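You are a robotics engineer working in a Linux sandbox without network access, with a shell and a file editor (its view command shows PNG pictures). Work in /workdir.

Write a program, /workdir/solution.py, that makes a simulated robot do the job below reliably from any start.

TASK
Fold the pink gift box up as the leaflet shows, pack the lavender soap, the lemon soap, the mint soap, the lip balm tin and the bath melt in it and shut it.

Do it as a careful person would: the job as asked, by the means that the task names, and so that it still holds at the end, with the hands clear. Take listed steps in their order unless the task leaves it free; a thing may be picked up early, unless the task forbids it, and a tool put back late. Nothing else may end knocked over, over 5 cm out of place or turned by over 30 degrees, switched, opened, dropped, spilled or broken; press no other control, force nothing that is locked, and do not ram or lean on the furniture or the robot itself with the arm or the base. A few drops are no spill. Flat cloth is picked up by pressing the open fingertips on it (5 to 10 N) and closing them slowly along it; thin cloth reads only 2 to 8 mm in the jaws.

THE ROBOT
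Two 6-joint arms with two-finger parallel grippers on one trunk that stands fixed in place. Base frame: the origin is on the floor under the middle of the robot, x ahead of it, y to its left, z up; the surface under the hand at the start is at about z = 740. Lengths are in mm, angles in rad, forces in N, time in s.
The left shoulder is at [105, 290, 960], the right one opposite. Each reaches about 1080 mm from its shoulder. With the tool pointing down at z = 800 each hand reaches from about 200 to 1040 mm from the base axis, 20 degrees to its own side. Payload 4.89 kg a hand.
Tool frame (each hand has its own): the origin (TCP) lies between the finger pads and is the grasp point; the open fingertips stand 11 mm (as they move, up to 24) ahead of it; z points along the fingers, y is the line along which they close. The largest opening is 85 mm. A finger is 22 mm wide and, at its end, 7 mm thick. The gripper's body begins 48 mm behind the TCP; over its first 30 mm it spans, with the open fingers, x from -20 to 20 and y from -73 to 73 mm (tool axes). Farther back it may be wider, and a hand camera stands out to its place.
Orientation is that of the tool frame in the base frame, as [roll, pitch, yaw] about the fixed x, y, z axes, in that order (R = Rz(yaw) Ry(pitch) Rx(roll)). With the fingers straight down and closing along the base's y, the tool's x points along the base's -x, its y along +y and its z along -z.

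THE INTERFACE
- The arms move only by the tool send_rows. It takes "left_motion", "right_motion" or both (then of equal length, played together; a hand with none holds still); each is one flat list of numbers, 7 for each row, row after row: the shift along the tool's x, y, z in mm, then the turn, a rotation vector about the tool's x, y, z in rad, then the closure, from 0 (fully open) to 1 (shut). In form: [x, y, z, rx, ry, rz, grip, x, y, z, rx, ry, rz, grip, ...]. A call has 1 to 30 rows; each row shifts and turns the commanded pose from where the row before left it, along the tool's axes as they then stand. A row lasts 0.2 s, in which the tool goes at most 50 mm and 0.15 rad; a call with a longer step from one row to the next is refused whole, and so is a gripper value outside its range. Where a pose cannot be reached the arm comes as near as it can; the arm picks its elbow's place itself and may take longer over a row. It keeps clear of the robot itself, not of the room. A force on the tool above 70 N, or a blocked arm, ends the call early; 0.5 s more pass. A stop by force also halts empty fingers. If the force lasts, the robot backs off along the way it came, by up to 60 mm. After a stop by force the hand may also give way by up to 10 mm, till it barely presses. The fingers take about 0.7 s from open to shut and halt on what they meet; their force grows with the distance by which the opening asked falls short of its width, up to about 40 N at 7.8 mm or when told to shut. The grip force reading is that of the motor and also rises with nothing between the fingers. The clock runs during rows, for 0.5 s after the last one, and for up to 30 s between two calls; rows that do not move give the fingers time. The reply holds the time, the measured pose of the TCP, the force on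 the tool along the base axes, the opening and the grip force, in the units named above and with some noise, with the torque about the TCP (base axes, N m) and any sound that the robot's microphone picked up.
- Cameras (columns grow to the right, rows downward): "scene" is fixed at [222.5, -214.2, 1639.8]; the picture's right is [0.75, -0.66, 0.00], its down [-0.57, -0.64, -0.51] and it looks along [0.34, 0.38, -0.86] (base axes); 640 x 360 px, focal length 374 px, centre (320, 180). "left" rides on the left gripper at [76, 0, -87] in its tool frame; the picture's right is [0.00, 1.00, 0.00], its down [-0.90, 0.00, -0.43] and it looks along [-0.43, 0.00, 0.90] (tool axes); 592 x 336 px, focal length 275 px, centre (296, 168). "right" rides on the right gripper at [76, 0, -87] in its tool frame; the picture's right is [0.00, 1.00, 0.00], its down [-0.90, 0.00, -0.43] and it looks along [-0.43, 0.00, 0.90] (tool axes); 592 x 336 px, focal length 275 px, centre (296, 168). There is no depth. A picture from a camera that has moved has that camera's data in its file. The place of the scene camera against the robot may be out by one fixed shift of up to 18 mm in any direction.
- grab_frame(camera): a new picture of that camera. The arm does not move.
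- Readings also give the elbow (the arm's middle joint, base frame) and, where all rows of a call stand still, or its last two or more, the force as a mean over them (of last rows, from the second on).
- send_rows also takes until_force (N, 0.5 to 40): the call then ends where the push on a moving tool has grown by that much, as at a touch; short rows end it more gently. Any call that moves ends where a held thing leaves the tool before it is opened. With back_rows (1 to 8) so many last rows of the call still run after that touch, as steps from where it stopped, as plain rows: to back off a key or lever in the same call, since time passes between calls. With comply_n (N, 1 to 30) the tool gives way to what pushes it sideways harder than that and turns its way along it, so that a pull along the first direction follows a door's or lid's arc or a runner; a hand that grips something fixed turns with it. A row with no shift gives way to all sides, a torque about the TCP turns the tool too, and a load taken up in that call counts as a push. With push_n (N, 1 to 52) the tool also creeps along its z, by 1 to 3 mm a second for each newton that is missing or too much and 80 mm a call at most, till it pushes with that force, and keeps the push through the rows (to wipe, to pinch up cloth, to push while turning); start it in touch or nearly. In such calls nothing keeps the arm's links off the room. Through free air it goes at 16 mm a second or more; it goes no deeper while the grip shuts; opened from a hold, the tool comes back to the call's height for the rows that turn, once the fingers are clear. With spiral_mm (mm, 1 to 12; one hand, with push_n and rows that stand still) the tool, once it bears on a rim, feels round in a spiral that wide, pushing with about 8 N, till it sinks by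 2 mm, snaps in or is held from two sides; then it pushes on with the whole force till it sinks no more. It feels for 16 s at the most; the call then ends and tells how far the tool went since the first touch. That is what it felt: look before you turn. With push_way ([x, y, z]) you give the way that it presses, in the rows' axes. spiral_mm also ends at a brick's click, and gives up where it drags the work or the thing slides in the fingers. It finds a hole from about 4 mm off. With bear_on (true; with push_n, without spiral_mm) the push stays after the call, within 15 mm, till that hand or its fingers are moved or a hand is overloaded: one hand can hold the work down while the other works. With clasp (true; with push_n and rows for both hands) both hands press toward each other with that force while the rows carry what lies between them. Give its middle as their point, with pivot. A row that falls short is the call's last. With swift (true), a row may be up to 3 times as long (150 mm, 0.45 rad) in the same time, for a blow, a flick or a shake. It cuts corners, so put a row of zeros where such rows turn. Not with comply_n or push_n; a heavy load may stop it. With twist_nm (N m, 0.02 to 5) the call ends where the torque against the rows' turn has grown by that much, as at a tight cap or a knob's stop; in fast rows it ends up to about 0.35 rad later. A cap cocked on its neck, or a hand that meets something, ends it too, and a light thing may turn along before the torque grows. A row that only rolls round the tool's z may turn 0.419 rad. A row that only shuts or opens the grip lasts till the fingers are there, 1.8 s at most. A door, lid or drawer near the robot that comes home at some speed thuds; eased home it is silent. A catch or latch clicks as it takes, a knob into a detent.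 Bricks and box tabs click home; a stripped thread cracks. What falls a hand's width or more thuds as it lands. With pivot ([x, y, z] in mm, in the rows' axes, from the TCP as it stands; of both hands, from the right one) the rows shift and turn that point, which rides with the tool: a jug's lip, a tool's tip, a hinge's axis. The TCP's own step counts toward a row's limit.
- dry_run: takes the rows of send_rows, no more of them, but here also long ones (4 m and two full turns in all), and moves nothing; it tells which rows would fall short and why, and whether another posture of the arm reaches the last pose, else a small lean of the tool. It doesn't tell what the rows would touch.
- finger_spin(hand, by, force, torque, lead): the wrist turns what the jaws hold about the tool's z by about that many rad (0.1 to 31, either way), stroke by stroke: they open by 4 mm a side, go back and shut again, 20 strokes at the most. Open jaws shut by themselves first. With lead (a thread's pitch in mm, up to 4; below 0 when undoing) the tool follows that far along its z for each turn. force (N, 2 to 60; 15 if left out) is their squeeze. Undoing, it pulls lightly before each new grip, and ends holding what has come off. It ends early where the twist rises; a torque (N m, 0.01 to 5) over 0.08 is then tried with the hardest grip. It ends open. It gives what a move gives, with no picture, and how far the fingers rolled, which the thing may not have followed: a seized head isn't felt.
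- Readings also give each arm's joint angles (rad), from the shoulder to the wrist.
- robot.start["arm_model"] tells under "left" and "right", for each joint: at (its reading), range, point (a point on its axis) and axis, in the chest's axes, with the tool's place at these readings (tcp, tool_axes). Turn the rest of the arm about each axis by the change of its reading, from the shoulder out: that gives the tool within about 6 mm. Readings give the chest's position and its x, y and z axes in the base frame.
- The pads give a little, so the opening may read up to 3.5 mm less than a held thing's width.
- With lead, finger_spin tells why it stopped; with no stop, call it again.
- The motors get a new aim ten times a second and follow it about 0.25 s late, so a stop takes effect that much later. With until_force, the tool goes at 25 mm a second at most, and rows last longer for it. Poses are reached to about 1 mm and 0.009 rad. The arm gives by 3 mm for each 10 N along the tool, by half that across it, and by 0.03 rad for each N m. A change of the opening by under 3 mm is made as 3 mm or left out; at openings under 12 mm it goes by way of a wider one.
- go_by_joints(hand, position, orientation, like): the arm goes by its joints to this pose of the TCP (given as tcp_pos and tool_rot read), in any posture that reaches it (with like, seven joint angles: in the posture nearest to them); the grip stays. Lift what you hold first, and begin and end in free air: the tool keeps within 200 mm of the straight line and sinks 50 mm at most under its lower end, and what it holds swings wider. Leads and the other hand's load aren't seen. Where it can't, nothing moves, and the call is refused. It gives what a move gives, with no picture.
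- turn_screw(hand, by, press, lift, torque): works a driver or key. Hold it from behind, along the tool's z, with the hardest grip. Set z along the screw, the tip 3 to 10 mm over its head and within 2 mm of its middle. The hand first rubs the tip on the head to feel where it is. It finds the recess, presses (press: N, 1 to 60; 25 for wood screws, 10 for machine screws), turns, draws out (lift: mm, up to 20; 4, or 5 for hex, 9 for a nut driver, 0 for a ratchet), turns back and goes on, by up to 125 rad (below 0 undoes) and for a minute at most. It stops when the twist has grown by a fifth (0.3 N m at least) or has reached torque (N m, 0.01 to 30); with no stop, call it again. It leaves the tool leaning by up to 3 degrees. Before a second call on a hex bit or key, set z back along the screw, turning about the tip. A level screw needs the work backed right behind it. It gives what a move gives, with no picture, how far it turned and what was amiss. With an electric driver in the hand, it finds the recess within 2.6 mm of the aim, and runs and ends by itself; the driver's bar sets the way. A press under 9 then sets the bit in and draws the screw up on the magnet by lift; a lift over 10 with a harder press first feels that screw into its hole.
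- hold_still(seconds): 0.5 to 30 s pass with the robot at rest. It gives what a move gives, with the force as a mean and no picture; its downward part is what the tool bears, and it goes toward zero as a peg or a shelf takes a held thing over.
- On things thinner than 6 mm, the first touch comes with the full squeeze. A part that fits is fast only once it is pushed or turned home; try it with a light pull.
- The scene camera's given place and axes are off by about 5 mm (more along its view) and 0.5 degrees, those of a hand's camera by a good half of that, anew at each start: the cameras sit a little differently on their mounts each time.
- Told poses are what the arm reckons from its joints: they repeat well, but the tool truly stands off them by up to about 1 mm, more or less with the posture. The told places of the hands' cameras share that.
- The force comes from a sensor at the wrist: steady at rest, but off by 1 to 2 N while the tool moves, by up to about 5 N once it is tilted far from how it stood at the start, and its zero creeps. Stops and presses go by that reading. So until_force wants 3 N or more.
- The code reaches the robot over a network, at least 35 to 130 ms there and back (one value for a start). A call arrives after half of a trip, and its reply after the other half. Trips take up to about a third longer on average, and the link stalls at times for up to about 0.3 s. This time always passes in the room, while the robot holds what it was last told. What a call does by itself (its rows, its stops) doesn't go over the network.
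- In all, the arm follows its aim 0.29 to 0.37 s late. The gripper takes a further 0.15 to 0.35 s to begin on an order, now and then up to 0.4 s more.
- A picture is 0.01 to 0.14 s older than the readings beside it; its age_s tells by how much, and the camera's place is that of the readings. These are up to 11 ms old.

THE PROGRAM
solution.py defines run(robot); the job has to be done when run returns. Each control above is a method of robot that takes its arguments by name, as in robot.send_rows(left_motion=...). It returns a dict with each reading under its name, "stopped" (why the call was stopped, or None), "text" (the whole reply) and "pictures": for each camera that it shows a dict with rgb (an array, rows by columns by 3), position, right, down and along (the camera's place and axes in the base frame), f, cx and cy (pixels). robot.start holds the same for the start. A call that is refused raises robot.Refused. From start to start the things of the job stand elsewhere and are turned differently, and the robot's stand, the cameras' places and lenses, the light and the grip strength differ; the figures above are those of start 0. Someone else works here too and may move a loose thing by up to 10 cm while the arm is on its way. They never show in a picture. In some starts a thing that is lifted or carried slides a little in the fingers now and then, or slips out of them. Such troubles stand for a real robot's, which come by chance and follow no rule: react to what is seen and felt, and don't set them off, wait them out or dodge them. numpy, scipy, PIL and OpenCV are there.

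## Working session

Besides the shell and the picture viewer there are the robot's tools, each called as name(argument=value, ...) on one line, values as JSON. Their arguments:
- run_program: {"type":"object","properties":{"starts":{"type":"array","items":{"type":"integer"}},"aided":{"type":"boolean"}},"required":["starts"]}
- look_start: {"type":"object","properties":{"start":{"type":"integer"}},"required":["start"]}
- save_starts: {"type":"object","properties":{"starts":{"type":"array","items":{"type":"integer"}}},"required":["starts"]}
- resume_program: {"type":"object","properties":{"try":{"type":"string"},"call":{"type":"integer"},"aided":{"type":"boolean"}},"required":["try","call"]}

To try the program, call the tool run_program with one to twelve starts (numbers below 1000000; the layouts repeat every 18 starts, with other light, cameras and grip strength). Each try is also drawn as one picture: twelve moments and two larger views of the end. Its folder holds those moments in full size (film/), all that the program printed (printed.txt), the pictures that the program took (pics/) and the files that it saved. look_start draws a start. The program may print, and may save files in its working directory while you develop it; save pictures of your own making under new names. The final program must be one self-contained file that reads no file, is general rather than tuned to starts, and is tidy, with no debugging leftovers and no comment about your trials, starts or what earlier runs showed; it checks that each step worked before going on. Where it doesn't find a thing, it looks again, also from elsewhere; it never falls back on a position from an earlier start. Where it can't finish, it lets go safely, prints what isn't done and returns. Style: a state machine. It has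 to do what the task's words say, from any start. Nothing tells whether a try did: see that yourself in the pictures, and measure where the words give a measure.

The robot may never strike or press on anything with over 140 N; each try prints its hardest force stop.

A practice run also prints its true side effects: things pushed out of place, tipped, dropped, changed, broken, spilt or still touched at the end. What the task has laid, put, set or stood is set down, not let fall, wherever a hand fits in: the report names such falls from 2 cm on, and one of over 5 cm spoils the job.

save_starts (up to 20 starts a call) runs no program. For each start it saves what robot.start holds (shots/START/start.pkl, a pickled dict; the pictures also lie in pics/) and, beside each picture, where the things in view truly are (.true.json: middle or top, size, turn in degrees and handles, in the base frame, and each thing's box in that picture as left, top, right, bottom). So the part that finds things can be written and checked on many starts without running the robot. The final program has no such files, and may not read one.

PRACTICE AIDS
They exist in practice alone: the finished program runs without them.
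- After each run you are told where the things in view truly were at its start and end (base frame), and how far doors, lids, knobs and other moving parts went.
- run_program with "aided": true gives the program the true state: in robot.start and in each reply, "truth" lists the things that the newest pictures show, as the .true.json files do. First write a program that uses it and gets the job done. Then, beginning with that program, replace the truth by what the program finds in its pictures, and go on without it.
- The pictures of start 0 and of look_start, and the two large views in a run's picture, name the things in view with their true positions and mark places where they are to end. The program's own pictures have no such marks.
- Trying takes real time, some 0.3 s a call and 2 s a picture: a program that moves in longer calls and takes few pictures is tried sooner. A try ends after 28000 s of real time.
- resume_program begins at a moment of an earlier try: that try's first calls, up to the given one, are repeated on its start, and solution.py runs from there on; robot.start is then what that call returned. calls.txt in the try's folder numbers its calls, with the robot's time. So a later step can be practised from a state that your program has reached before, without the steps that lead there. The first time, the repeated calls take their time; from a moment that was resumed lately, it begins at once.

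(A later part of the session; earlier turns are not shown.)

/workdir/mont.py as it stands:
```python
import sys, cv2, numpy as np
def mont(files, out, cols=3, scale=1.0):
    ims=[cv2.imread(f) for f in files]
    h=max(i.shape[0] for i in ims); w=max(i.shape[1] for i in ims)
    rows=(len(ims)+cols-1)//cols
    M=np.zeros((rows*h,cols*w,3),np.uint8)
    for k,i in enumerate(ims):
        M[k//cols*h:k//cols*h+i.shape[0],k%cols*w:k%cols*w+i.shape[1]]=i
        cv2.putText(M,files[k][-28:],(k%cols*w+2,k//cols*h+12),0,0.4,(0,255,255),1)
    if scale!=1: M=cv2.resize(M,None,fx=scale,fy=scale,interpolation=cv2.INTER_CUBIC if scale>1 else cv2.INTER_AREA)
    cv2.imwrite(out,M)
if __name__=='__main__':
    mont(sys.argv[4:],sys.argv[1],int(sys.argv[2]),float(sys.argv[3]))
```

View /workdir/v/a.png

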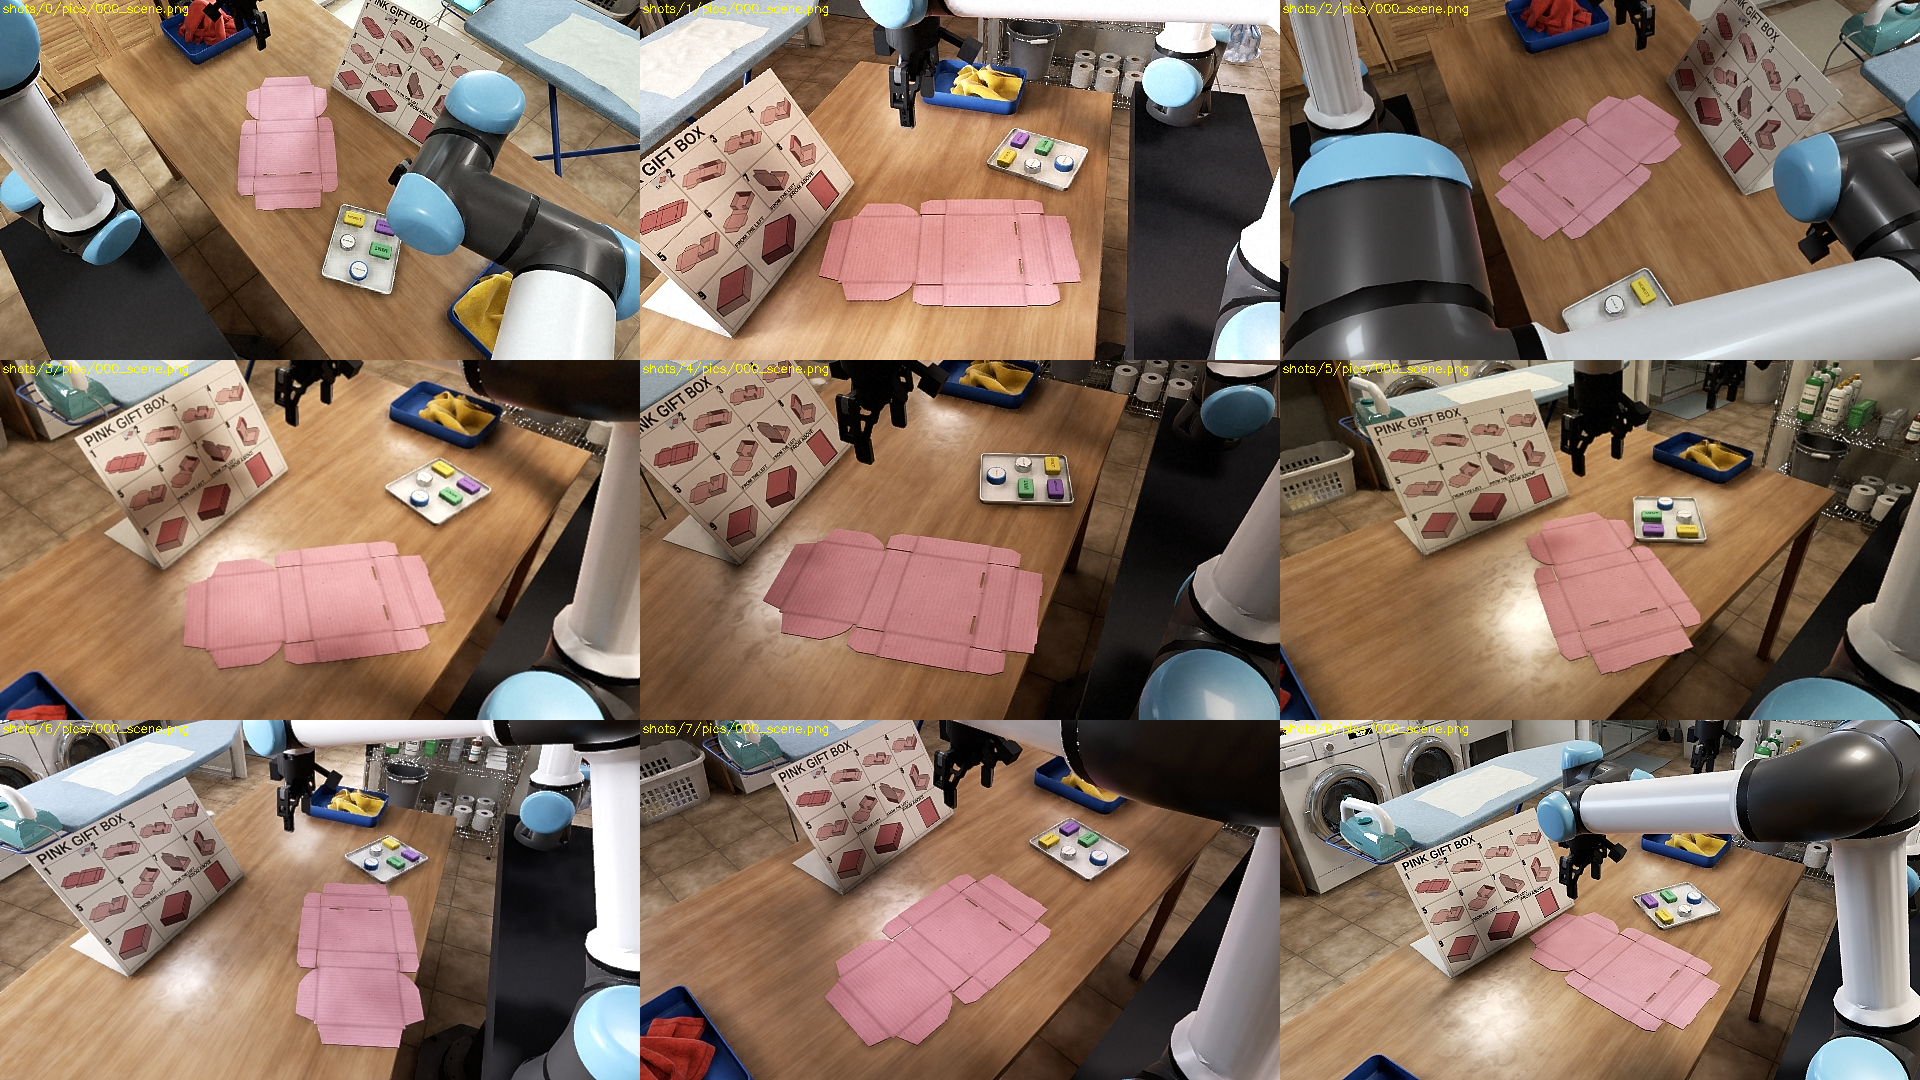

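View /workdir/v/b.png

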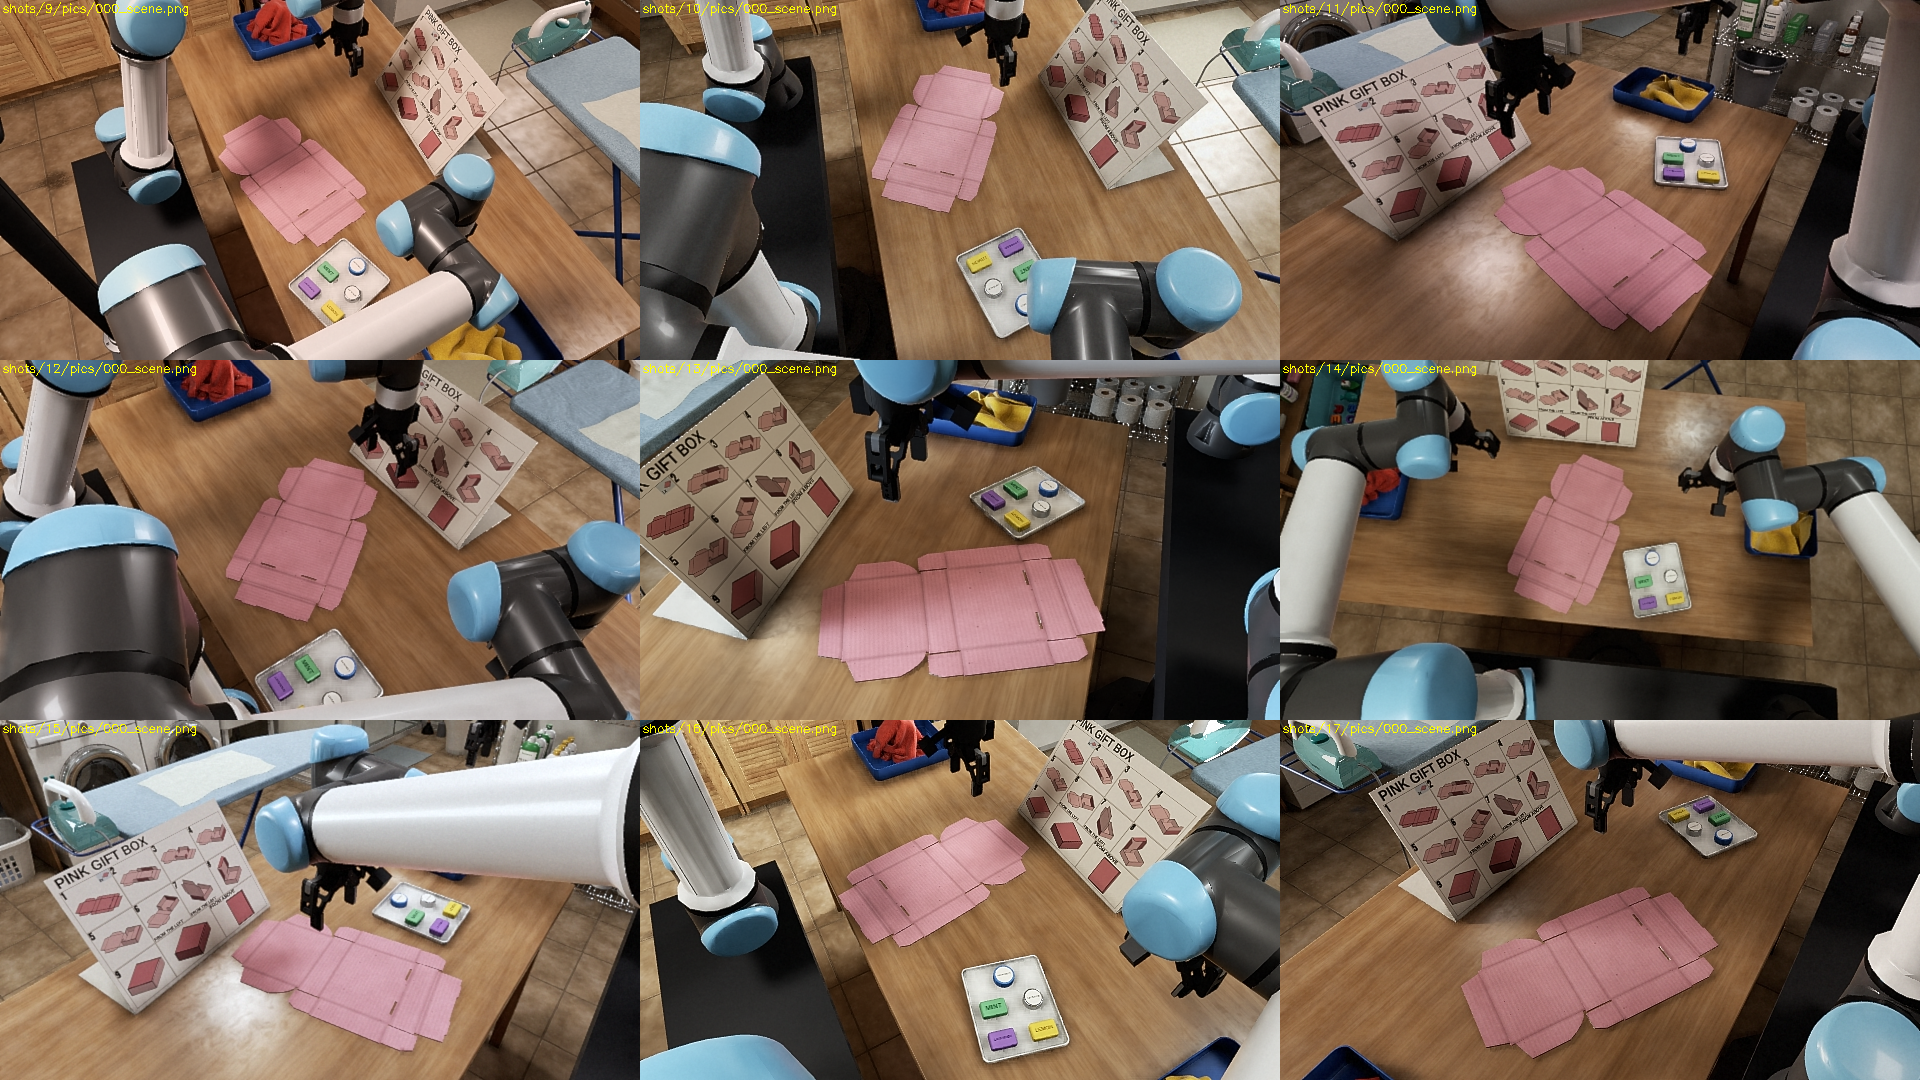

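```bash
cd /workdir; python3 - <<'E'
import json,glob,numpy as np
A={}
for s in range(18):
    T={}
    for f in glob.glob(f'shots/{s}/pics/*.true.json'):
        for t in json.load(open(f))['things']: T[t['name']]=t
    b=T['pink gift box inside']; 
    c=np.array(b['top']); 
    a=np.radians(b['yaw'])
    R=np.array([[np.cos(a),-np.sin(a),0],[np.sin(a),np.cos(a),0],[0,0,1]])
    for n,t in T.items():
        if 'moves' in t:
            A.setdefault(n,[]).append(np.r_[R.T@(np.array(t['centre'])-c),R.T@(np.array(t['pivot'])-c),R.T@np.array(t['axis']),R.T@(np.array(t.get('handles',[c])[0])-c),t['shut_open']])
        elif 'box' not in n or 'leaf' in n: 
            if 'soap' not in n and 'balm' not in n and 'melt' not in n: print(s,n,t.get('centre'),t.get('size'),t.get('yaw'))
np.set_printoptions(precision=1,suppress=True,linewidth=200)
for n,v in A.items(): print(n,len(v),np.mean(v,0))
import pickle
for s in range(18):
    d=pickle.load(open(f'shots/{s}/start.pkl','rb'))
    print(s,d['left_tcp_pos'],d['left_tool_rot'],d['right_tcp_pos'],d['right_tool_rot'],d['chest position'],d['pictures']['scene']['position'],d['pictures']['scene']['f'],d['pictures']['left']['f'],d['pictures']['left']['rgb'].shape)
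E
python3 -c "import scipy,cv2,PIL,numpy; print(scipy.__version__,cv2.__version__,numpy.__version__)"; python3 -c "import matplotlib" ; python3 -c "import mujoco"; which gcc g++
```

```text
0 white treat tray [544.0, -43.0, 747.0] [170.0, 200.0, 14.0] 123.0
1 yellow towel [574.0, -474.0, 765.0] None None
1 small towel tub [600.0, -475.0, 762.0] [200.0, 270.0, 45.0] -90.0
2 yellow towel [624.0, -524.0, 765.0] None None
2 small towel tub [650.0, -525.0, 762.0] [200.0, 270.0, 45.0] -90.0
2 gift box leaflet [914.0, 160.0, 873.0] [420.0, 193.0, 265.0] -93.0
3 yellow towel [574.0, -474.0, 765.0] None None
3 small towel tub [600.0, -475.0, 762.0] [200.0, 270.0, 45.0] -90.0
3 gift box leaflet [880.0, 200.0, 873.0] [420.0, 193.0, 265.0] -87.0
5 white treat tray [572.0, -115.0, 747.0] [170.0, 200.0, 14.0] -139.0
6 yellow towel [674.0, -474.0, 765.0] None None
6 small towel tub [700.0, -475.0, 762.0] [200.0, 270.0, 45.0] -90.0
7 white treat tray [494.0, -244.0, 747.0] [170.0, 200.0, 14.0] 84.0
7 yellow towel [624.0, -524.0, 765.0] None None
7 small towel tub [650.0, -525.0, 762.0] [200.0, 270.0, 45.0] -90.0
9 yellow towel [624.0, -374.0, 765.0] None None
9 small towel tub [650.0, -375.0, 762.0] [200.0, 270.0, 45.0] -90.0
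9 gift box leaflet [928.0, 307.0, 873.0] [420.0, 193.0, 265.0] -94.0
9 white treat tray [418.0, -79.0, 747.0] [170.0, 200.0, 14.0] -72.0
10 yellow towel [624.0, -524.0, 765.0] None None
10 small towel tub [650.0, -525.0, 762.0] [200.0, 270.0, 45.0] -90.0
11 yellow towel [624.0, -424.0, 765.0] None None
11 small towel tub [650.0, -425.0, 762.0] [200.0, 270.0, 45.0] -90.0
11 white treat tray [444.0, -154.0, 747.0] [170.0, 200.0, 14.0] -153.0
12 yellow towel [574.0, -524.0, 765.0] None None
12 gift box leaflet [875.0, 85.0, 873.0] [420.0, 193.0, 265.0] -88.0
12 small towel tub [600.0, -525.0, 762.0] [200.0, 270.0, 45.0] -90.0
13 yellow towel [624.0, -424.0, 765.0] None None
13 small towel tub [650.0, -425.0, 762.0] [200.0, 270.0, 45.0] -90.0
13 white treat tray [453.0, -121.0, 747.0] [170.0, 200.0, 14.0] 144.0
14 white treat tray [412.0, -62.0, 747.0] [170.0, 200.0, 14.0] -75.0
14 yellow towel [624.0, -424.0, 765.0] None None
15 yellow towel [674.0, -474.0, 765.0] None None
17 white treat tray [481.0, -200.0, 747.0] [170.0, 200.0, 14.0] 62.0
pink gift box left lid wing 10 [-105.6  197.5   -2.   -87.2  194.6   -2.    -0.     1.     0.  -119.   208.7   -2.    90.     0. ]
pink gift box left back ear 11 [-115.6   98.3   -2.  -116.3   71.3   -2.     1.     0.     0.  -106.   119.    -2.    90.     0. ]
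pink gift box lid 12 [ -0.3 194.6  -2.   -0.4 122.7  -2.    1.    0.    0.    0.    0.    0.   90.    0. ]
pink gift box back wall 18 [-0.1 99.1 -2.  -0.1 74.8 -2.   1.   0.   0.   0.   0.   0.  90.   0. ]
pink gift box lid flap 6 [ -0.7 285.5  -2.   -0.6 265.6  -2.    1.    0.    0.   -0.7 297.6  -2.   90.    0. ]
pink gift box left side 11 [-115.6   -1.8   -2.   -91.5   -1.8   -2.    -0.     1.     0.     0.     0.     0.    90.     0. ]
pink gift box right lid wing 12 [104.9 197.6  -2.   86.7 194.8  -2.    0.   -1.    0.  118.7 208.8  -2.   90.    0. ]
pink gift box right back ear 15 [115.1  98.7  -2.  116.1  71.6  -2.    1.    0.    0.  111.  119.1  -2.   90.    0. ]
pink gift box right side 11 [115.9  -1.7  -2.   91.5  -1.6  -2.    0.   -1.    0.    0.    0.    0.   90.    0. ]
pink gift box right front ear 7 [ 115.7 -104.1   -2.   116.4  -74.9   -2.    -1.    -0.     0.   111.3 -126.8   -2.    90.     0. ]
pink gift box front wall 8 [   0.2 -102.3   -2.     0.   -78.3   -2.    -1.    -0.     0.     0.     0.     0.    90.     0. ]
pink gift box wall top 5 [  -0.1 -129.8   -2.     0.  -126.5   -2.    -1.    -0.     0.     0.     0.     0.    90.     0. ]
pink gift box inner wall 3 [  -0.3 -157.    -2.     0.2 -133.2   -2.    -1.    -0.     0.    -0.1 -172.5   -2.    90.     0. ]
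pink gift box left front ear 3 [-115.7 -103.9   -2.  -116.2  -74.5   -2.    -1.     0.     0.  -106.1 -126.5   -2.    90.     0. ]
0 [617.9, 471.8, 1029.9] [3.142, 0.0, 3.142] [545.6, -129.3, 1062.5] [3.14, 0.002, 3.14] [0.1, -0.1, 960.0] [ 222.5 -214.2 1639.8] 373.8 275.4 (336, 592, 3)
1 [540.1, 150.9, 1073.1] [-3.142, 0.0, -3.141] [580.9, -470.5, 1031.7] [3.141, -0.002, -3.138] [-0.2, 0.2, 960.0] [ 292.6  756.2 1469.6] 494.5 275.4 (336, 592, 3)
2 [635.5, 235.1, 1056.8] [3.141, 0.0, 3.14] [659.8, -350.9, 1063.7] [-3.138, 0.002, 3.141] [0.0, 0.1, 960.0] [ 232.2 -494.5 1662.8] 488.0 275.4 (336, 592, 3)
3 [585.6, 150.7, 1068.1] [-3.14, 0.0, -3.141] [670.5, -419.6, 1001.5] [3.14, 0.0, 3.138] [0.2, 0.1, 960.1] [  98.9  726.9 1503.9] 494.5 275.4 (336, 592, 3)
4 [515.1, 221.2, 1067.3] [3.141, 0.0, 3.14] [618.8, -244.4, 1034.4] [-3.142, 0.0, 3.141] [-0.1, -0.0, 960.1] [ 207.1  688.5 1453.7] 494.5 275.4 (336, 592, 3)
5 [531.2, 179.8, 1019.3] [3.142, 0.0, 3.142] [548.5, -255.4, 1019.5] [3.14, 0.0, 3.141] [0.0, -0.3, 960.0] [  80.2  649.4 1328.1] 417.4 275.4 (336, 592, 3)
6 [641.3, 82.5, 998.5] [3.142, 0.0, -3.141] [614.2, -437.9, 987.8] [-3.142, 0.0, 3.142] [-0.1, 0.1, 960.0] [ 319.5  785.6 1413.5] 380.0 275.4 (336, 592, 3)
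7 [548.0, 121.1, 1052.9] [3.138, 0.0, 3.14] [552.4, -363.0, 1019.5] [-3.14, 0.001, 3.141] [0.1, -0.0, 960.1] [  83.  613. 1473.] 442.3 275.4 (336, 592, 3)
8 [642.5, 195.7, 997.1] [-3.141, 0.002, -3.14] [606.4, -356.6, 1080.1] [-3.141, 0.0, 3.141] [-0.0, 0.1, 960.0] [ 115.8  947.5 1571.2] 494.5 275.4 (336, 592, 3)
9 [661.1, 390.4, 1004.2] [-3.141, 0.002, 3.142] [559.0, -213.2, 1008.8] [3.142, 0.0, -3.141] [-0.0, 0.1, 960.0] [ 153.9 -514.5 1904. ] 494.5 275.4 (336, 592, 3)
10 [603.6, 176.7, 987.6] [-3.14, 0.0, -3.141] [593.5, -441.5, 979.4] [-3.14, -0.002, 3.14] [-0.0, 0.0, 960.0] [ 344.  -520.4 1678.7] 442.5 275.4 (336, 592, 3)
11 [604.1, 238.8, 1013.1] [-3.141, 0.0, 3.141] [541.5, -311.0, 977.9] [-3.141, 0.0, -3.142] [-0.0, 0.1, 960.1] [ 154.   699.7 1392.7] 427.0 275.4 (336, 592, 3)
12 [646.1, 22.3, 995.6] [-3.142, 0.0, -3.142] [517.4, -439.7, 1012.5] [-3.142, 0.0, -3.141] [-0.0, 0.2, 960.0] [ 103.6 -521.3 1703.9] 494.5 275.4 (336, 592, 3)
13 [557.8, 256.2, 1063.8] [3.14, 0.0, -3.142] [534.8, -281.6, 1014.0] [-3.141, 0.0, 3.14] [-0.1, -0.1, 959.8] [ 314.8  730.1 1453.3] 494.5 275.4 (336, 592, 3)
14 [643.8, 430.7, 1017.7] [3.14, 0.0, 3.14] [613.6, -127.9, 985.7] [-3.142, 0.0, 3.14] [-0.2, -0.2, 960.0] [ 298.2   98.5 1766.3] 338.0 275.4 (336, 592, 3)
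15 [585.4, 178.7, 979.2] [-3.141, 0.0, 3.142] [610.4, -438.7, 1070.5] [-3.141, 0.0, -3.141] [0.0, -0.2, 959.9] [ 221.6  645.6 1446.7] 442.3 275.4 (336, 592, 3)
16 [581.3, 352.1, 1014.3] [3.141, 0.0, 3.14] [599.1, -164.1, 1025.8] [3.141, 0.0, 3.141] [-0.2, 0.0, 960.1] [ 206.5 -313.6 1567.6] 427.6 275.4 (336, 592, 3)
17 [529.1, 185.6, 1005.4] [3.142, 0.0, -3.142] [607.9, -280.4, 1044.0] [-3.141, 0.0, 3.141] [-0.0, 0.0, 960.1] [ 171.1  791.3 1510.7] 481.7 275.4 (336, 592, 3)
1.16.1 4.12.0 2.3.5Traceback (most recent call last):
  File "<string>", line 1, in <module>
    import matplotlib
ModuleNotFoundError: No module named 'matplotlib'
which: no gcc in (/usr/local/sbin:/usr/local/bin:/usr/sbin:/usr/bin:/sbin:/bin)
which: no g++ in (/usr/local/sbin:/usr/local/bin:/usr/sbin:/usr/bin:/sbin:/bin)
```

```bash
cd /workdir; cat > lib0.py <<'E'
import numpy as np, cv2, pickle
from scipy.spatial.transform import Rotation as Rot, Slerp
np.set_printoptions(precision=1,suppress=True,linewidth=200)
def unit(v):
    v=np.asarray(v,float); return v/np.linalg.norm(v)
def frame(z,y):
    z=unit(z); y=np.asarray(y,float); y=unit(y-z*(y@z)); return np.c_[np.cross(y,z),y,z]
def Rz(a): return Rot.from_euler('z',a).as_matrix()
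class H:
    def __init__(s,robot):
        s.r=robot; s.last=robot.start; s.g={'left':0.,'right':0.}
        s.cmd={h:s.meas(h) for h in s.g}
    def meas(s,h):
        return np.array(s.last[h+'_tcp_pos'],float),Rot.from_euler('xyz',s.last[h+'_tool_rot']).as_matrix()
    def rows(s,h,wps,step=40,rstep=.14):
        p,R=s.cmd[h]; g=s.g[h]; out=[]
        for w in wps:
            p1=np.asarray(w[0],float); R1=R if w[1] is None else w[1]; g1=g if len(w)<3 or w[2] is None else w[2]
            rv=Rot.from_matrix(R.T@R1).as_rotvec()
            n=max(1,int(np.ceil(max(np.linalg.norm(p1-p)/step,np.linalg.norm(rv)/rstep))))
            d=(p1-p)/n; dR=Rot.from_rotvec(rv/n).as_matrix()
            for i in range(n):
                out.append(list(R.T@d)+list(rv/n)+[g1]); R=R@dR
            p=p1;R=R1;g=g1
        return out,p,R,g
    def go(s,h,wps,step=40,rstep=.14,**kw):
        rows,p,R,g=s.rows(h,wps,step,rstep)
        for i in range(0,len(rows),30):
            s.last=s.r.send_rows(**{h+'_motion':[float(x) for r in rows[i:i+30] for x in r]},**kw)
            if s.last['stopped']: break
        s.g[h]=g
        if s.last['stopped']:
            print('STOP',s.last['stopped']); s.cmd[h]=s.meas(h)
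        else: s.cmd[h]=(p,R)
        m=s.meas(h)
        print(h,'t',s.last['time_s'],'p',m[0],'err',m[0]-p,'rerr %.3f'%np.linalg.norm(Rot.from_matrix(R.T@m[1]).as_rotvec()),'F',s.last[h+'_ft_force'],'w',s.last[h+'_width'])
        return s.last
    def pic(s,c):
        r=s.r.grab_frame(camera=c); return r
E
cat lib0.py > solution.py; cat >> solution.py <<'E'
def run(robot):
    h=H(robot)
    T={t['name']:t for t in robot.start['truth']} if isinstance(robot.start['truth'],list) else robot.start['truth']
    print(T)
    # leaflet: camera looks along +x, down 25 deg
    def look(hand,cam,along,right):
        along=unit(along); right=unit(right); down=np.cross(along,right)
        Ct=np.c_[[0,1,0],[-.9039,0,-.4277],[-.4277,0,.9039]]
        R=np.c_[right,down,along]@Ct.T
        R=Rot.from_matrix(R).as_matrix()
        return np.asarray(cam)-R@np.array([76,0,-87.]),R
    r=h.go('left',[((585,200,1000),None)]); print(r['text']); print(r.keys(), r['pictures'].keys())
    for cam,al in [((600,200,1020),(.88,0,-.47)),((700,300,1010),(.88,0,-.47)),((700,200,1010),(.88,0,-.47)),((700,100,1010),(.88,0,-.47)),((690,100,930),(.88,0,-.47)),((690,200,930),(.88,0,-.47)),((690,300,930),(.88,0,-.47))]:
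        p,R=look('left',cam,al,(0,1,0))
        print(p,R)
        h.go('left',[(p,R)])
        r=h.pic('left')
    print(r['text'])
E
```

```text
(no output)
```

run_program(starts=[3], aided=true)

```text
start 3: the program ran to its end; ended at 12 s after 15 calls; force stops 0; side effects: none; picture: runs/002_start3/film.png
truly, at the start (base frame, mm): pink gift box middle [440.0, 228.0, 741.0], turned -44.0 degrees; lavender soap middle [401.0, -225.0, 753.0], turned -14.0 degrees; pink gift box inside top [441.0, 229.0, 743.0], turned -44.0 degrees; lemon soap middle [481.0, -245.0, 753.0], turned -14.0 degrees; mint soap middle [416.0, -163.0, 753.0], turned -14.0 degrees; lip balm tin middle [497.0, -181.0, 753.0], turned -14.0 degrees; bath melt middle [470.0, -110.0, 753.0], turned -14.0 degrees; yellow towel middle [574.0, -474.0, 765.0], its own corners [[614.0, -414.0, 747.0], [674.0, -547.0, 757.0], [571.0, -516.0, 813.0], [490.0, -414.0, 747.0]], 30% lying open; small towel tub middle [600.0, -475.0, 762.0], turned -90.0 degrees; pink gift box right side middle [524.0, 148.0, 741.0], turned to 0.0 degrees (shut 90.0, open 0.0); pink gift box right back ear middle [593.0, 221.0, 741.0], turned to 0.0 degrees (shut 90.0, open 0.0); pink gift box right front ear middle [453.0, 74.0, 741.0], turned to -0.0 degrees (shut 90.0, open 0.0); pink gift box right lid wing middle [654.0, 299.0, 741.0], turned to 0.0 degrees (shut 90.0, open 0.0); pink gift box back wall middle [510.0, 301.0, 741.0], turned to -0.0 degrees (shut 90.0, open 0.0); gift box leaflet middle [880.0, 200.0, 873.0], turned -87.0 degrees; pink gift box front wall middle [371.0, 155.0, 741.0], turned to -0.0 degrees (shut 90.0, open 0.0)
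truly, at the end (base frame, mm): pink gift box middle [440.0, 228.0, 741.0], turned -44.0 degrees; pink gift box inside top [441.0, 229.0, 743.0], turned -44.0 degrees; lemon soap middle [481.0, -245.0, 753.0], turned -14.0 degrees; mint soap middle [416.0, -163.0, 753.0], turned -14.0 degrees; lip balm tin middle [497.0, -181.0, 753.0], turned -14.0 degrees; bath melt middle [470.0, -110.0, 753.0], turned -14.0 degrees; gift box leaflet middle [880.0, 200.0, 873.0], turned -87.0 degrees; pink gift box right lid wing middle [654.0, 299.0, 741.0], turned to 0.0 degrees (shut 90.0, open 0.0); yellow towel middle [574.0, -474.0, 765.0], its own corners [[614.0, -414.0, 747.0], [674.0, -547.0, 757.0], [571.0, -516.0, 813.0], [490.0, -414.0, 747.0]], 30% lying open; small towel tub middle [600.0, -475.0, 762.0], turned -90.0 degrees; pink gift box lid flap middle [638.0, 436.0, 741.0], turned to 0.0 degrees (shut 90.0, open 0.0); pink gift box right back ear middle [593.0, 221.0, 741.0], turned to 0.0 degrees (shut 90.0, open 0.0); pink gift box lid middle [575.0, 370.0, 741.0], turned to 0.0 degrees (shut 90.0, open 0.0); pink gift box back wall middle [510.0, 301.0, 741.0], turned to -0.0 degrees (shut 90.0, open 0.0); pink gift box right side middle [524.0, 148.0, 741.0], turned to 0.0 degrees (shut 90.0, open 0.0); pink gift box left lid wing middle [501.0, 445.0, 741.0], turned to 0.0 degrees (shut 90.0, open 0.0)
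truly, parts that move: pink gift box right side turns from 90 (shut) to 0 (open) degrees: 0 at the start, 0 to 0 on the way, 0 at the end; pink gift box right back ear turns from 90 (shut) to 0 (open) degrees: 0 at the start, 0 to 0 on the way, 0 at the end; pink gift box right front ear turns from 90 (shut) to 0 (open) degrees: -0 at the start, -0 to -0 on the way, -0 at the end; pink gift box right lid wing turns from 90 (shut) to 0 (open) degrees: 0 at the start, 0 to 0 on the way, 0 at the end; pink gift box back wall turns from 90 (shut) to 0 (open) degrees: -0 at the start, -0 to -0 on the way, -0 at the end; pink gift box front wall turns from 90 (shut) to 0 (open) degrees: -0 at the start, -0 to -0 on the way, -0 at the end; pink gift box lid turns from 90 (shut) to 0 (open) degrees: 0 at the start, 0 to 0 on the way, 0 at the end; pink gift box lid flap turns from 90 (shut) to 0 (open) degrees: 0 at the start, 0 to 0 on the way, 0 at the end
w': -0.0, 'shut_open': [90.0, 0.0]}}
left t 1.4 p [ 585.   199.9 1000.4] err [ 0.  -0.1  0.4] rerr 0.000 F [0.2, 0.1, 0.5] w 85.1
time_s: 1.4
left_tcp_pos: [585.0, 199.9, 1000.4]
left_tool_rot: [-3.14, 0.0, -3.141]
left_ft_force: [0.2, 0.1, 0.5]
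left_wrist_torque: [-0.01, 0.01, 0.02]
left_width: 85.1
left_finger_force: 0.1
left_joint angles: [0.159, 0.201, 0.0, 1.719, 1.92, 1.569, 0.157]
left_elbow: [143.0, 400.0, 1376.0]
right_tcp_pos: [670.5, -419.5, 1001.5]
right_tool_rot: [3.14, 0.0, 3.138]
right_ft_force: [0.2, 0.2, 0.0]
right_wrist_torque: [-0.03, 0.03, -0.01]
right_width: 85.1
right_finger_force: 0.0
right_joint angles: [-0.222, 0.295, 0.0, 1.595, 1.89, 1.569, -0.218]
right_elbow: [181.8, -440.1, 1367.0]
left joints allow a turn about the tool's z of: [3.142, -2.793]
chest position: [0.2, 0.1, 960.1]
chest axes: [[1.0, 0.0, 0.0], [0.0, 1.0, 0.0], [0.0, 0.0, 1.0]]
dict_keys(['stopped', 'text', 'time_s', 'left_tcp_pos', 'left_tool_rot', 'left_ft_force', 'left_wrist_torque', 'left_width', 'left_finger_force', 'left_joint angles', 'left_elbow', 'right_tcp_pos', 'right_tool_rot', 'right_ft_force', 'right_wrist_torque', 'right_width', 'right_finger_force', 'right_joint angles', 'right_elbow', "left joints allow a turn about the tool's z of", 'chest position', 'chest axes', 'truth', 'pictures']) dict_keys([])
[712.9 200.  995.4] [[-0.8  0.   0.6]
 [ 0.   1.   0. ]
 [-0.6  0.  -0.8]]
left t 3.1 p [711.8 199.8 995.4] err [-1.1 -0.2 -0. ] rerr 0.002 F [0.4, -0.6, 0.4] w 85.1
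[812.9 300.  985.4] [[-0.8  0.   0.6]
 [ 0.   1.   0. ]
 [-0.6  0.  -0.8]]
left t 4.8 p [812.6 299.8 985.6] err [-0.3 -0.2  0.2] rerr 0.002 F [0.2, -0.4, 0.1] w 85.1
[812.9 200.  985.4] [[-0.8  0.   0.6]
 [ 0.   1.   0. ]
 [-0.6  0.  -0.8]]
left t 6.3 p [812.4 199.6 985.6] err [-0.5 -0.4  0.2] rerr 0.004 F [0.0, 0.4, -0.2] w 85.1
[812.9 100.  985.4] [[-0.8  0.   0.6]
 [ 0.   1.   0. ]
 [-0.6  0.  -0.8]]
left t 7.7 p [812.4  99.8 985.3] err [-0.5 -0.2 -0.1] rerr 0.003 F [0.7, 0.1, 0.0] w 85.1
[802.9 100.  905.4] [[-0.8  0.   0.6]
 [ 0.   1.   0. ]
 [-0.6  0.  -0.8]]
left t 9.2 p [802.5 100.  905.5] err [-0.4  0.   0.1] rerr 0.002 F [0.4, -0.2, 0.3] w 85.1
[802.9 200.  905.4] [[-0.8  0.   0.6]
 [ 0.   1.   0. ]
 [-0.6  0.  -0.8]]
left t 10.6 p [802.6 199.7 905.7] err [-0.3 -0.3  0.3] rerr 0.003 F [0.4, -0.8, 0.2] w 85.1
[802.9 300.  905.4] [[-0.8  0.   0.6]
 [ 0.   1.   0. ]
 [-0.6  0.  -0.8]]
left t 12.1 p [802.6 300.1 905.7] err [-0.3  0.1  0.3] rerr 0.003 F [0.8, 0.0, -0.1] w 85.1
taken
```

```bash
cd /workdir; ls -R runs; cat runs/002_start3/calls.txt | cut -c1-200; python3 mont.py v/a.png 2 1.6 $(ls runs/002_start3/pics/*left.png | tail -7)
```

```text
runs:
002_start3

runs/002_start3:
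calls.txt
film
film.png
pics
printed.txt
solution.py

runs/002_start3/film:
00_0s.png
01_0s.png
02_6s.png
03_6s.png
04_6s.png
05_6s.png
06_12s.png
07_12s.png
08_12s.png
09_12s.png
10_12s.png
11_12s.png

runs/002_start3/pics:
000_left.json
000_left.png
000_right.json
000_right.png
000_scene.json
000_scene.png
003_left.json
003_left.png
005_left.json
005_left.png
008_left.json
008_left.png
010_left.json
010_left.png
012_left.json
012_left.png
014_left.json
014_left.png
017_left.json
017_left.png
1 1.4 s send_rows
2 3.1 s send_rows
3 3.2 s grab_frame
4 4.8 s send_rows
5 4.9 s grab_frame
6 6.3 s send_rows
7 6.3 s grab_frame
8 7.7 s send_rows
9 7.8 s grab_frame
10 9.2 s send_rows
11 9.3 s grab_frame
12 10.6 s send_rows
13 10.7 s grab_frame
14 12.1 s send_rows
15 12.2 s grab_frame
```

View /workdir/v/a.png

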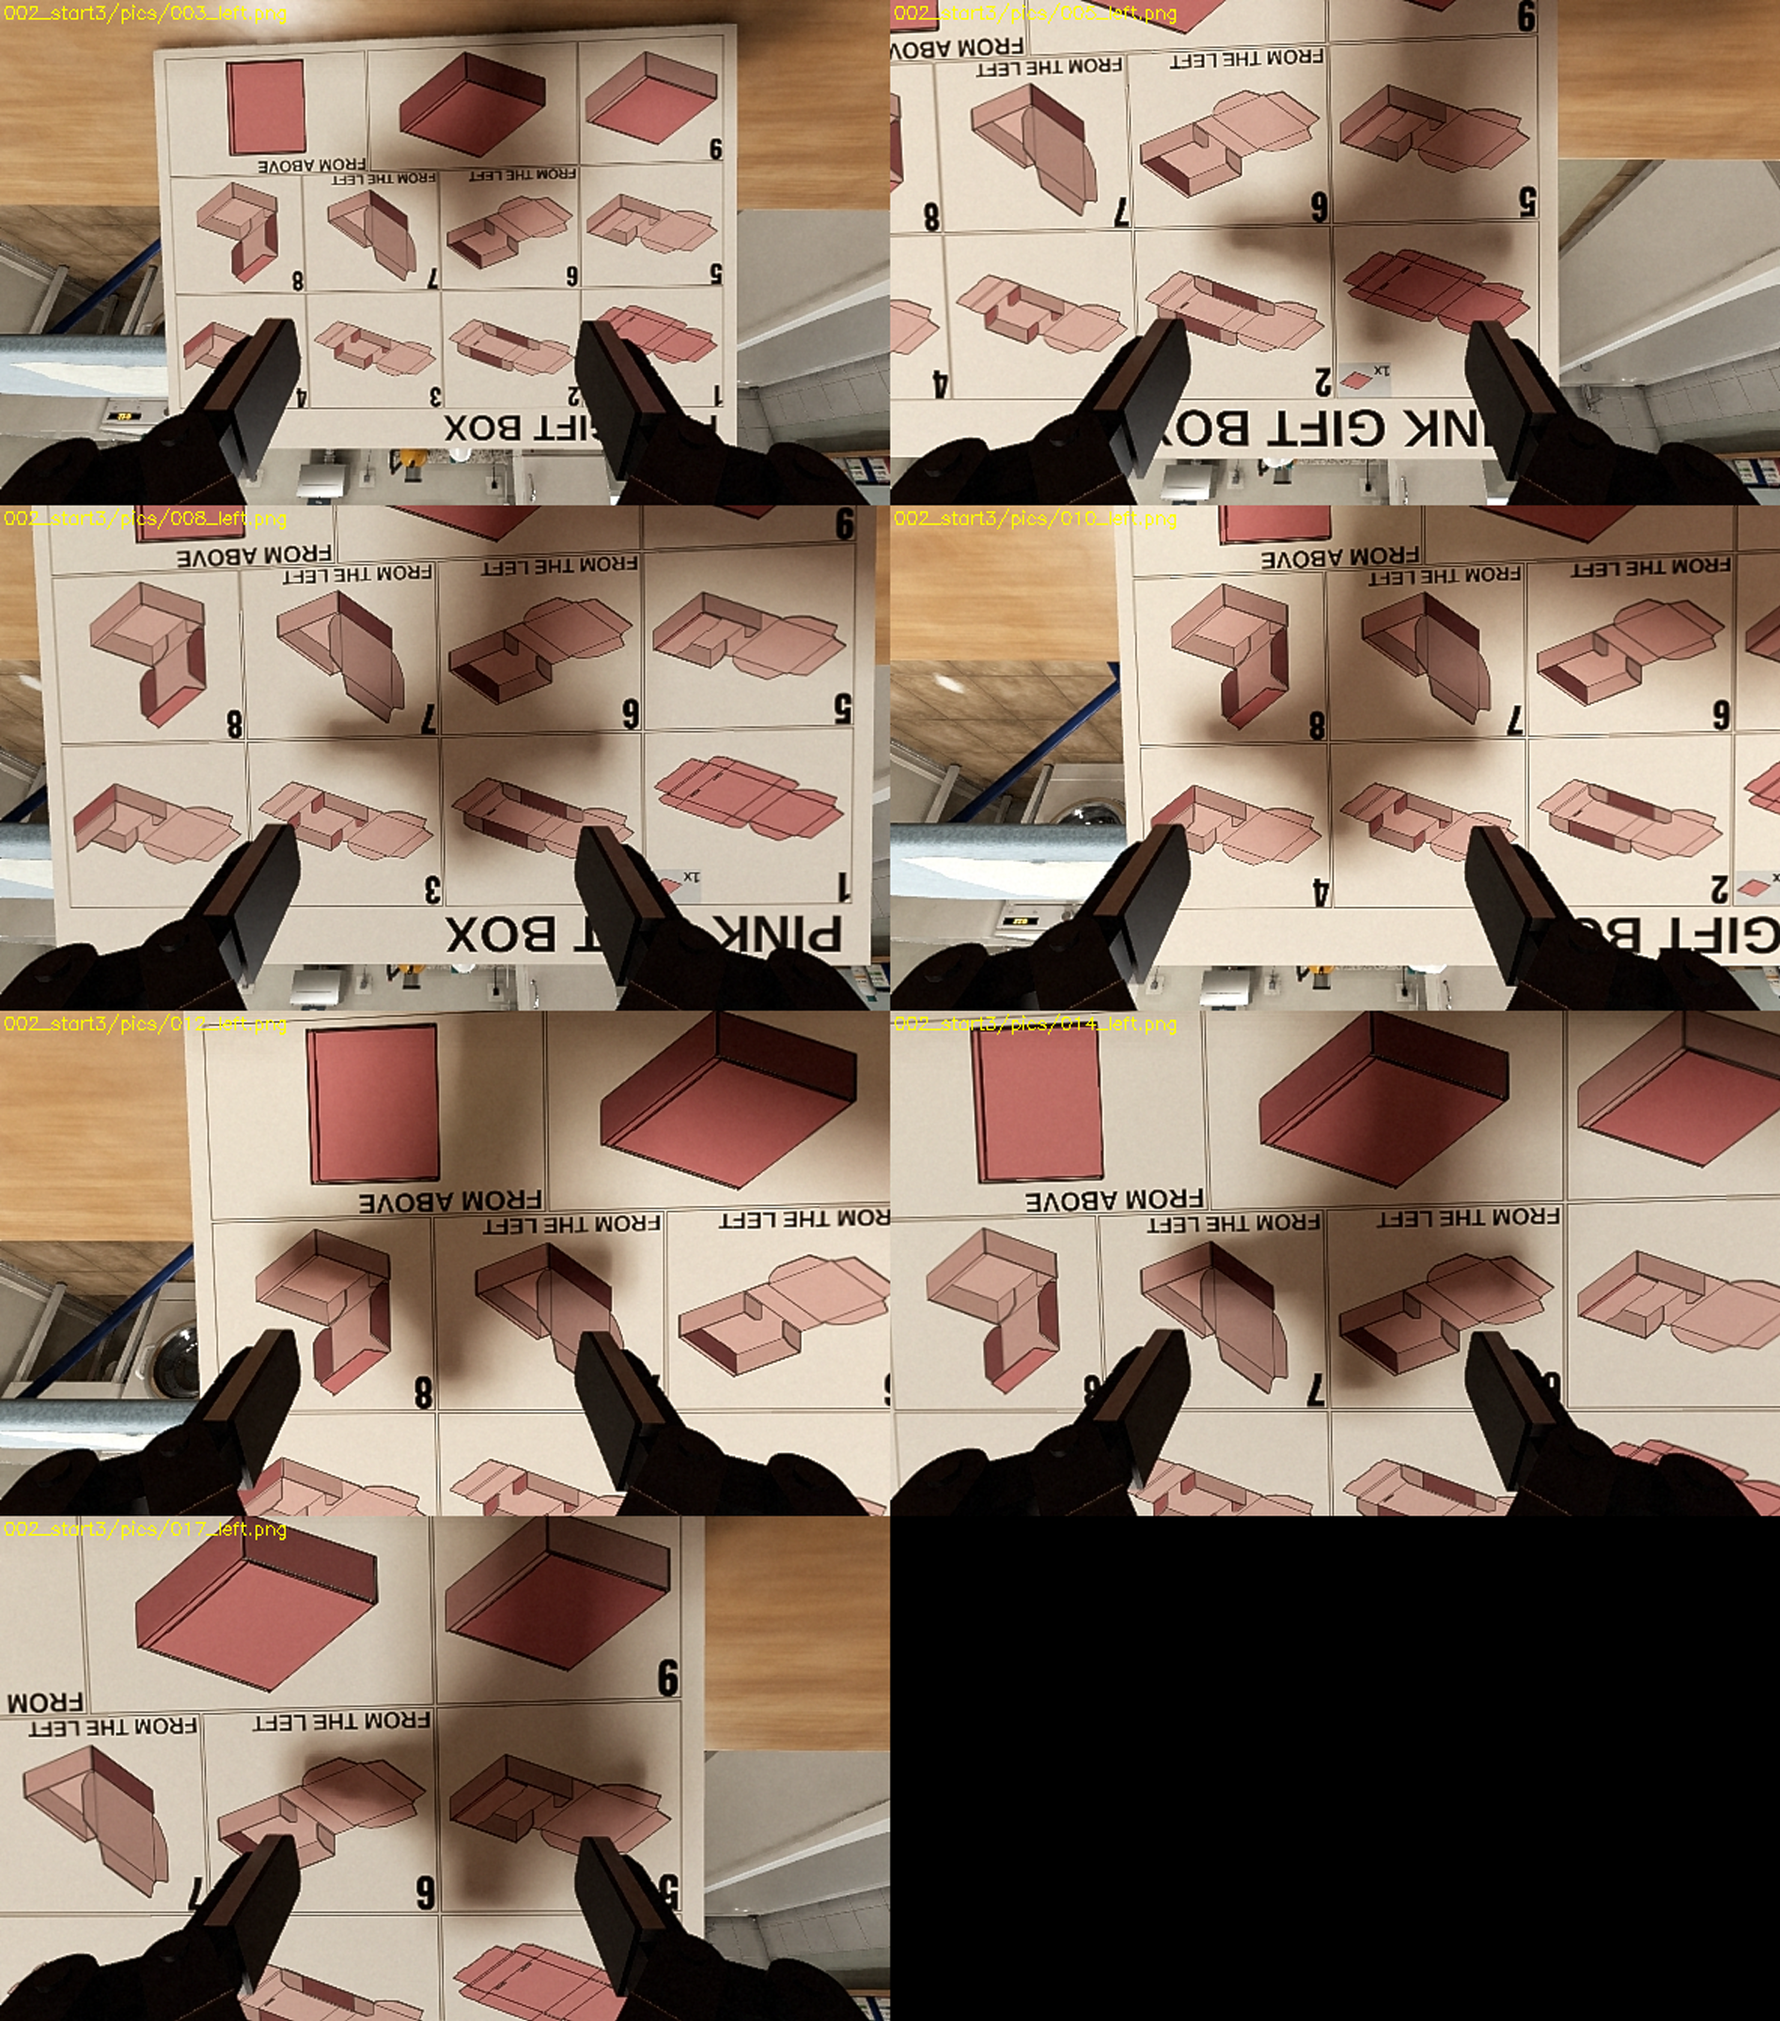

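```bash
cd /workdir; python3 - <<'E'
import cv2
a=cv2.imread('runs/002_start3/pics/008_left.png')[::-1,::-1][50:310,10:570]
cv2.imwrite('v/a.png',cv2.resize(a,None,fx=3.4,fy=3.4,interpolation=cv2.INTER_CUBIC))
E
```

```text
(no output)
```

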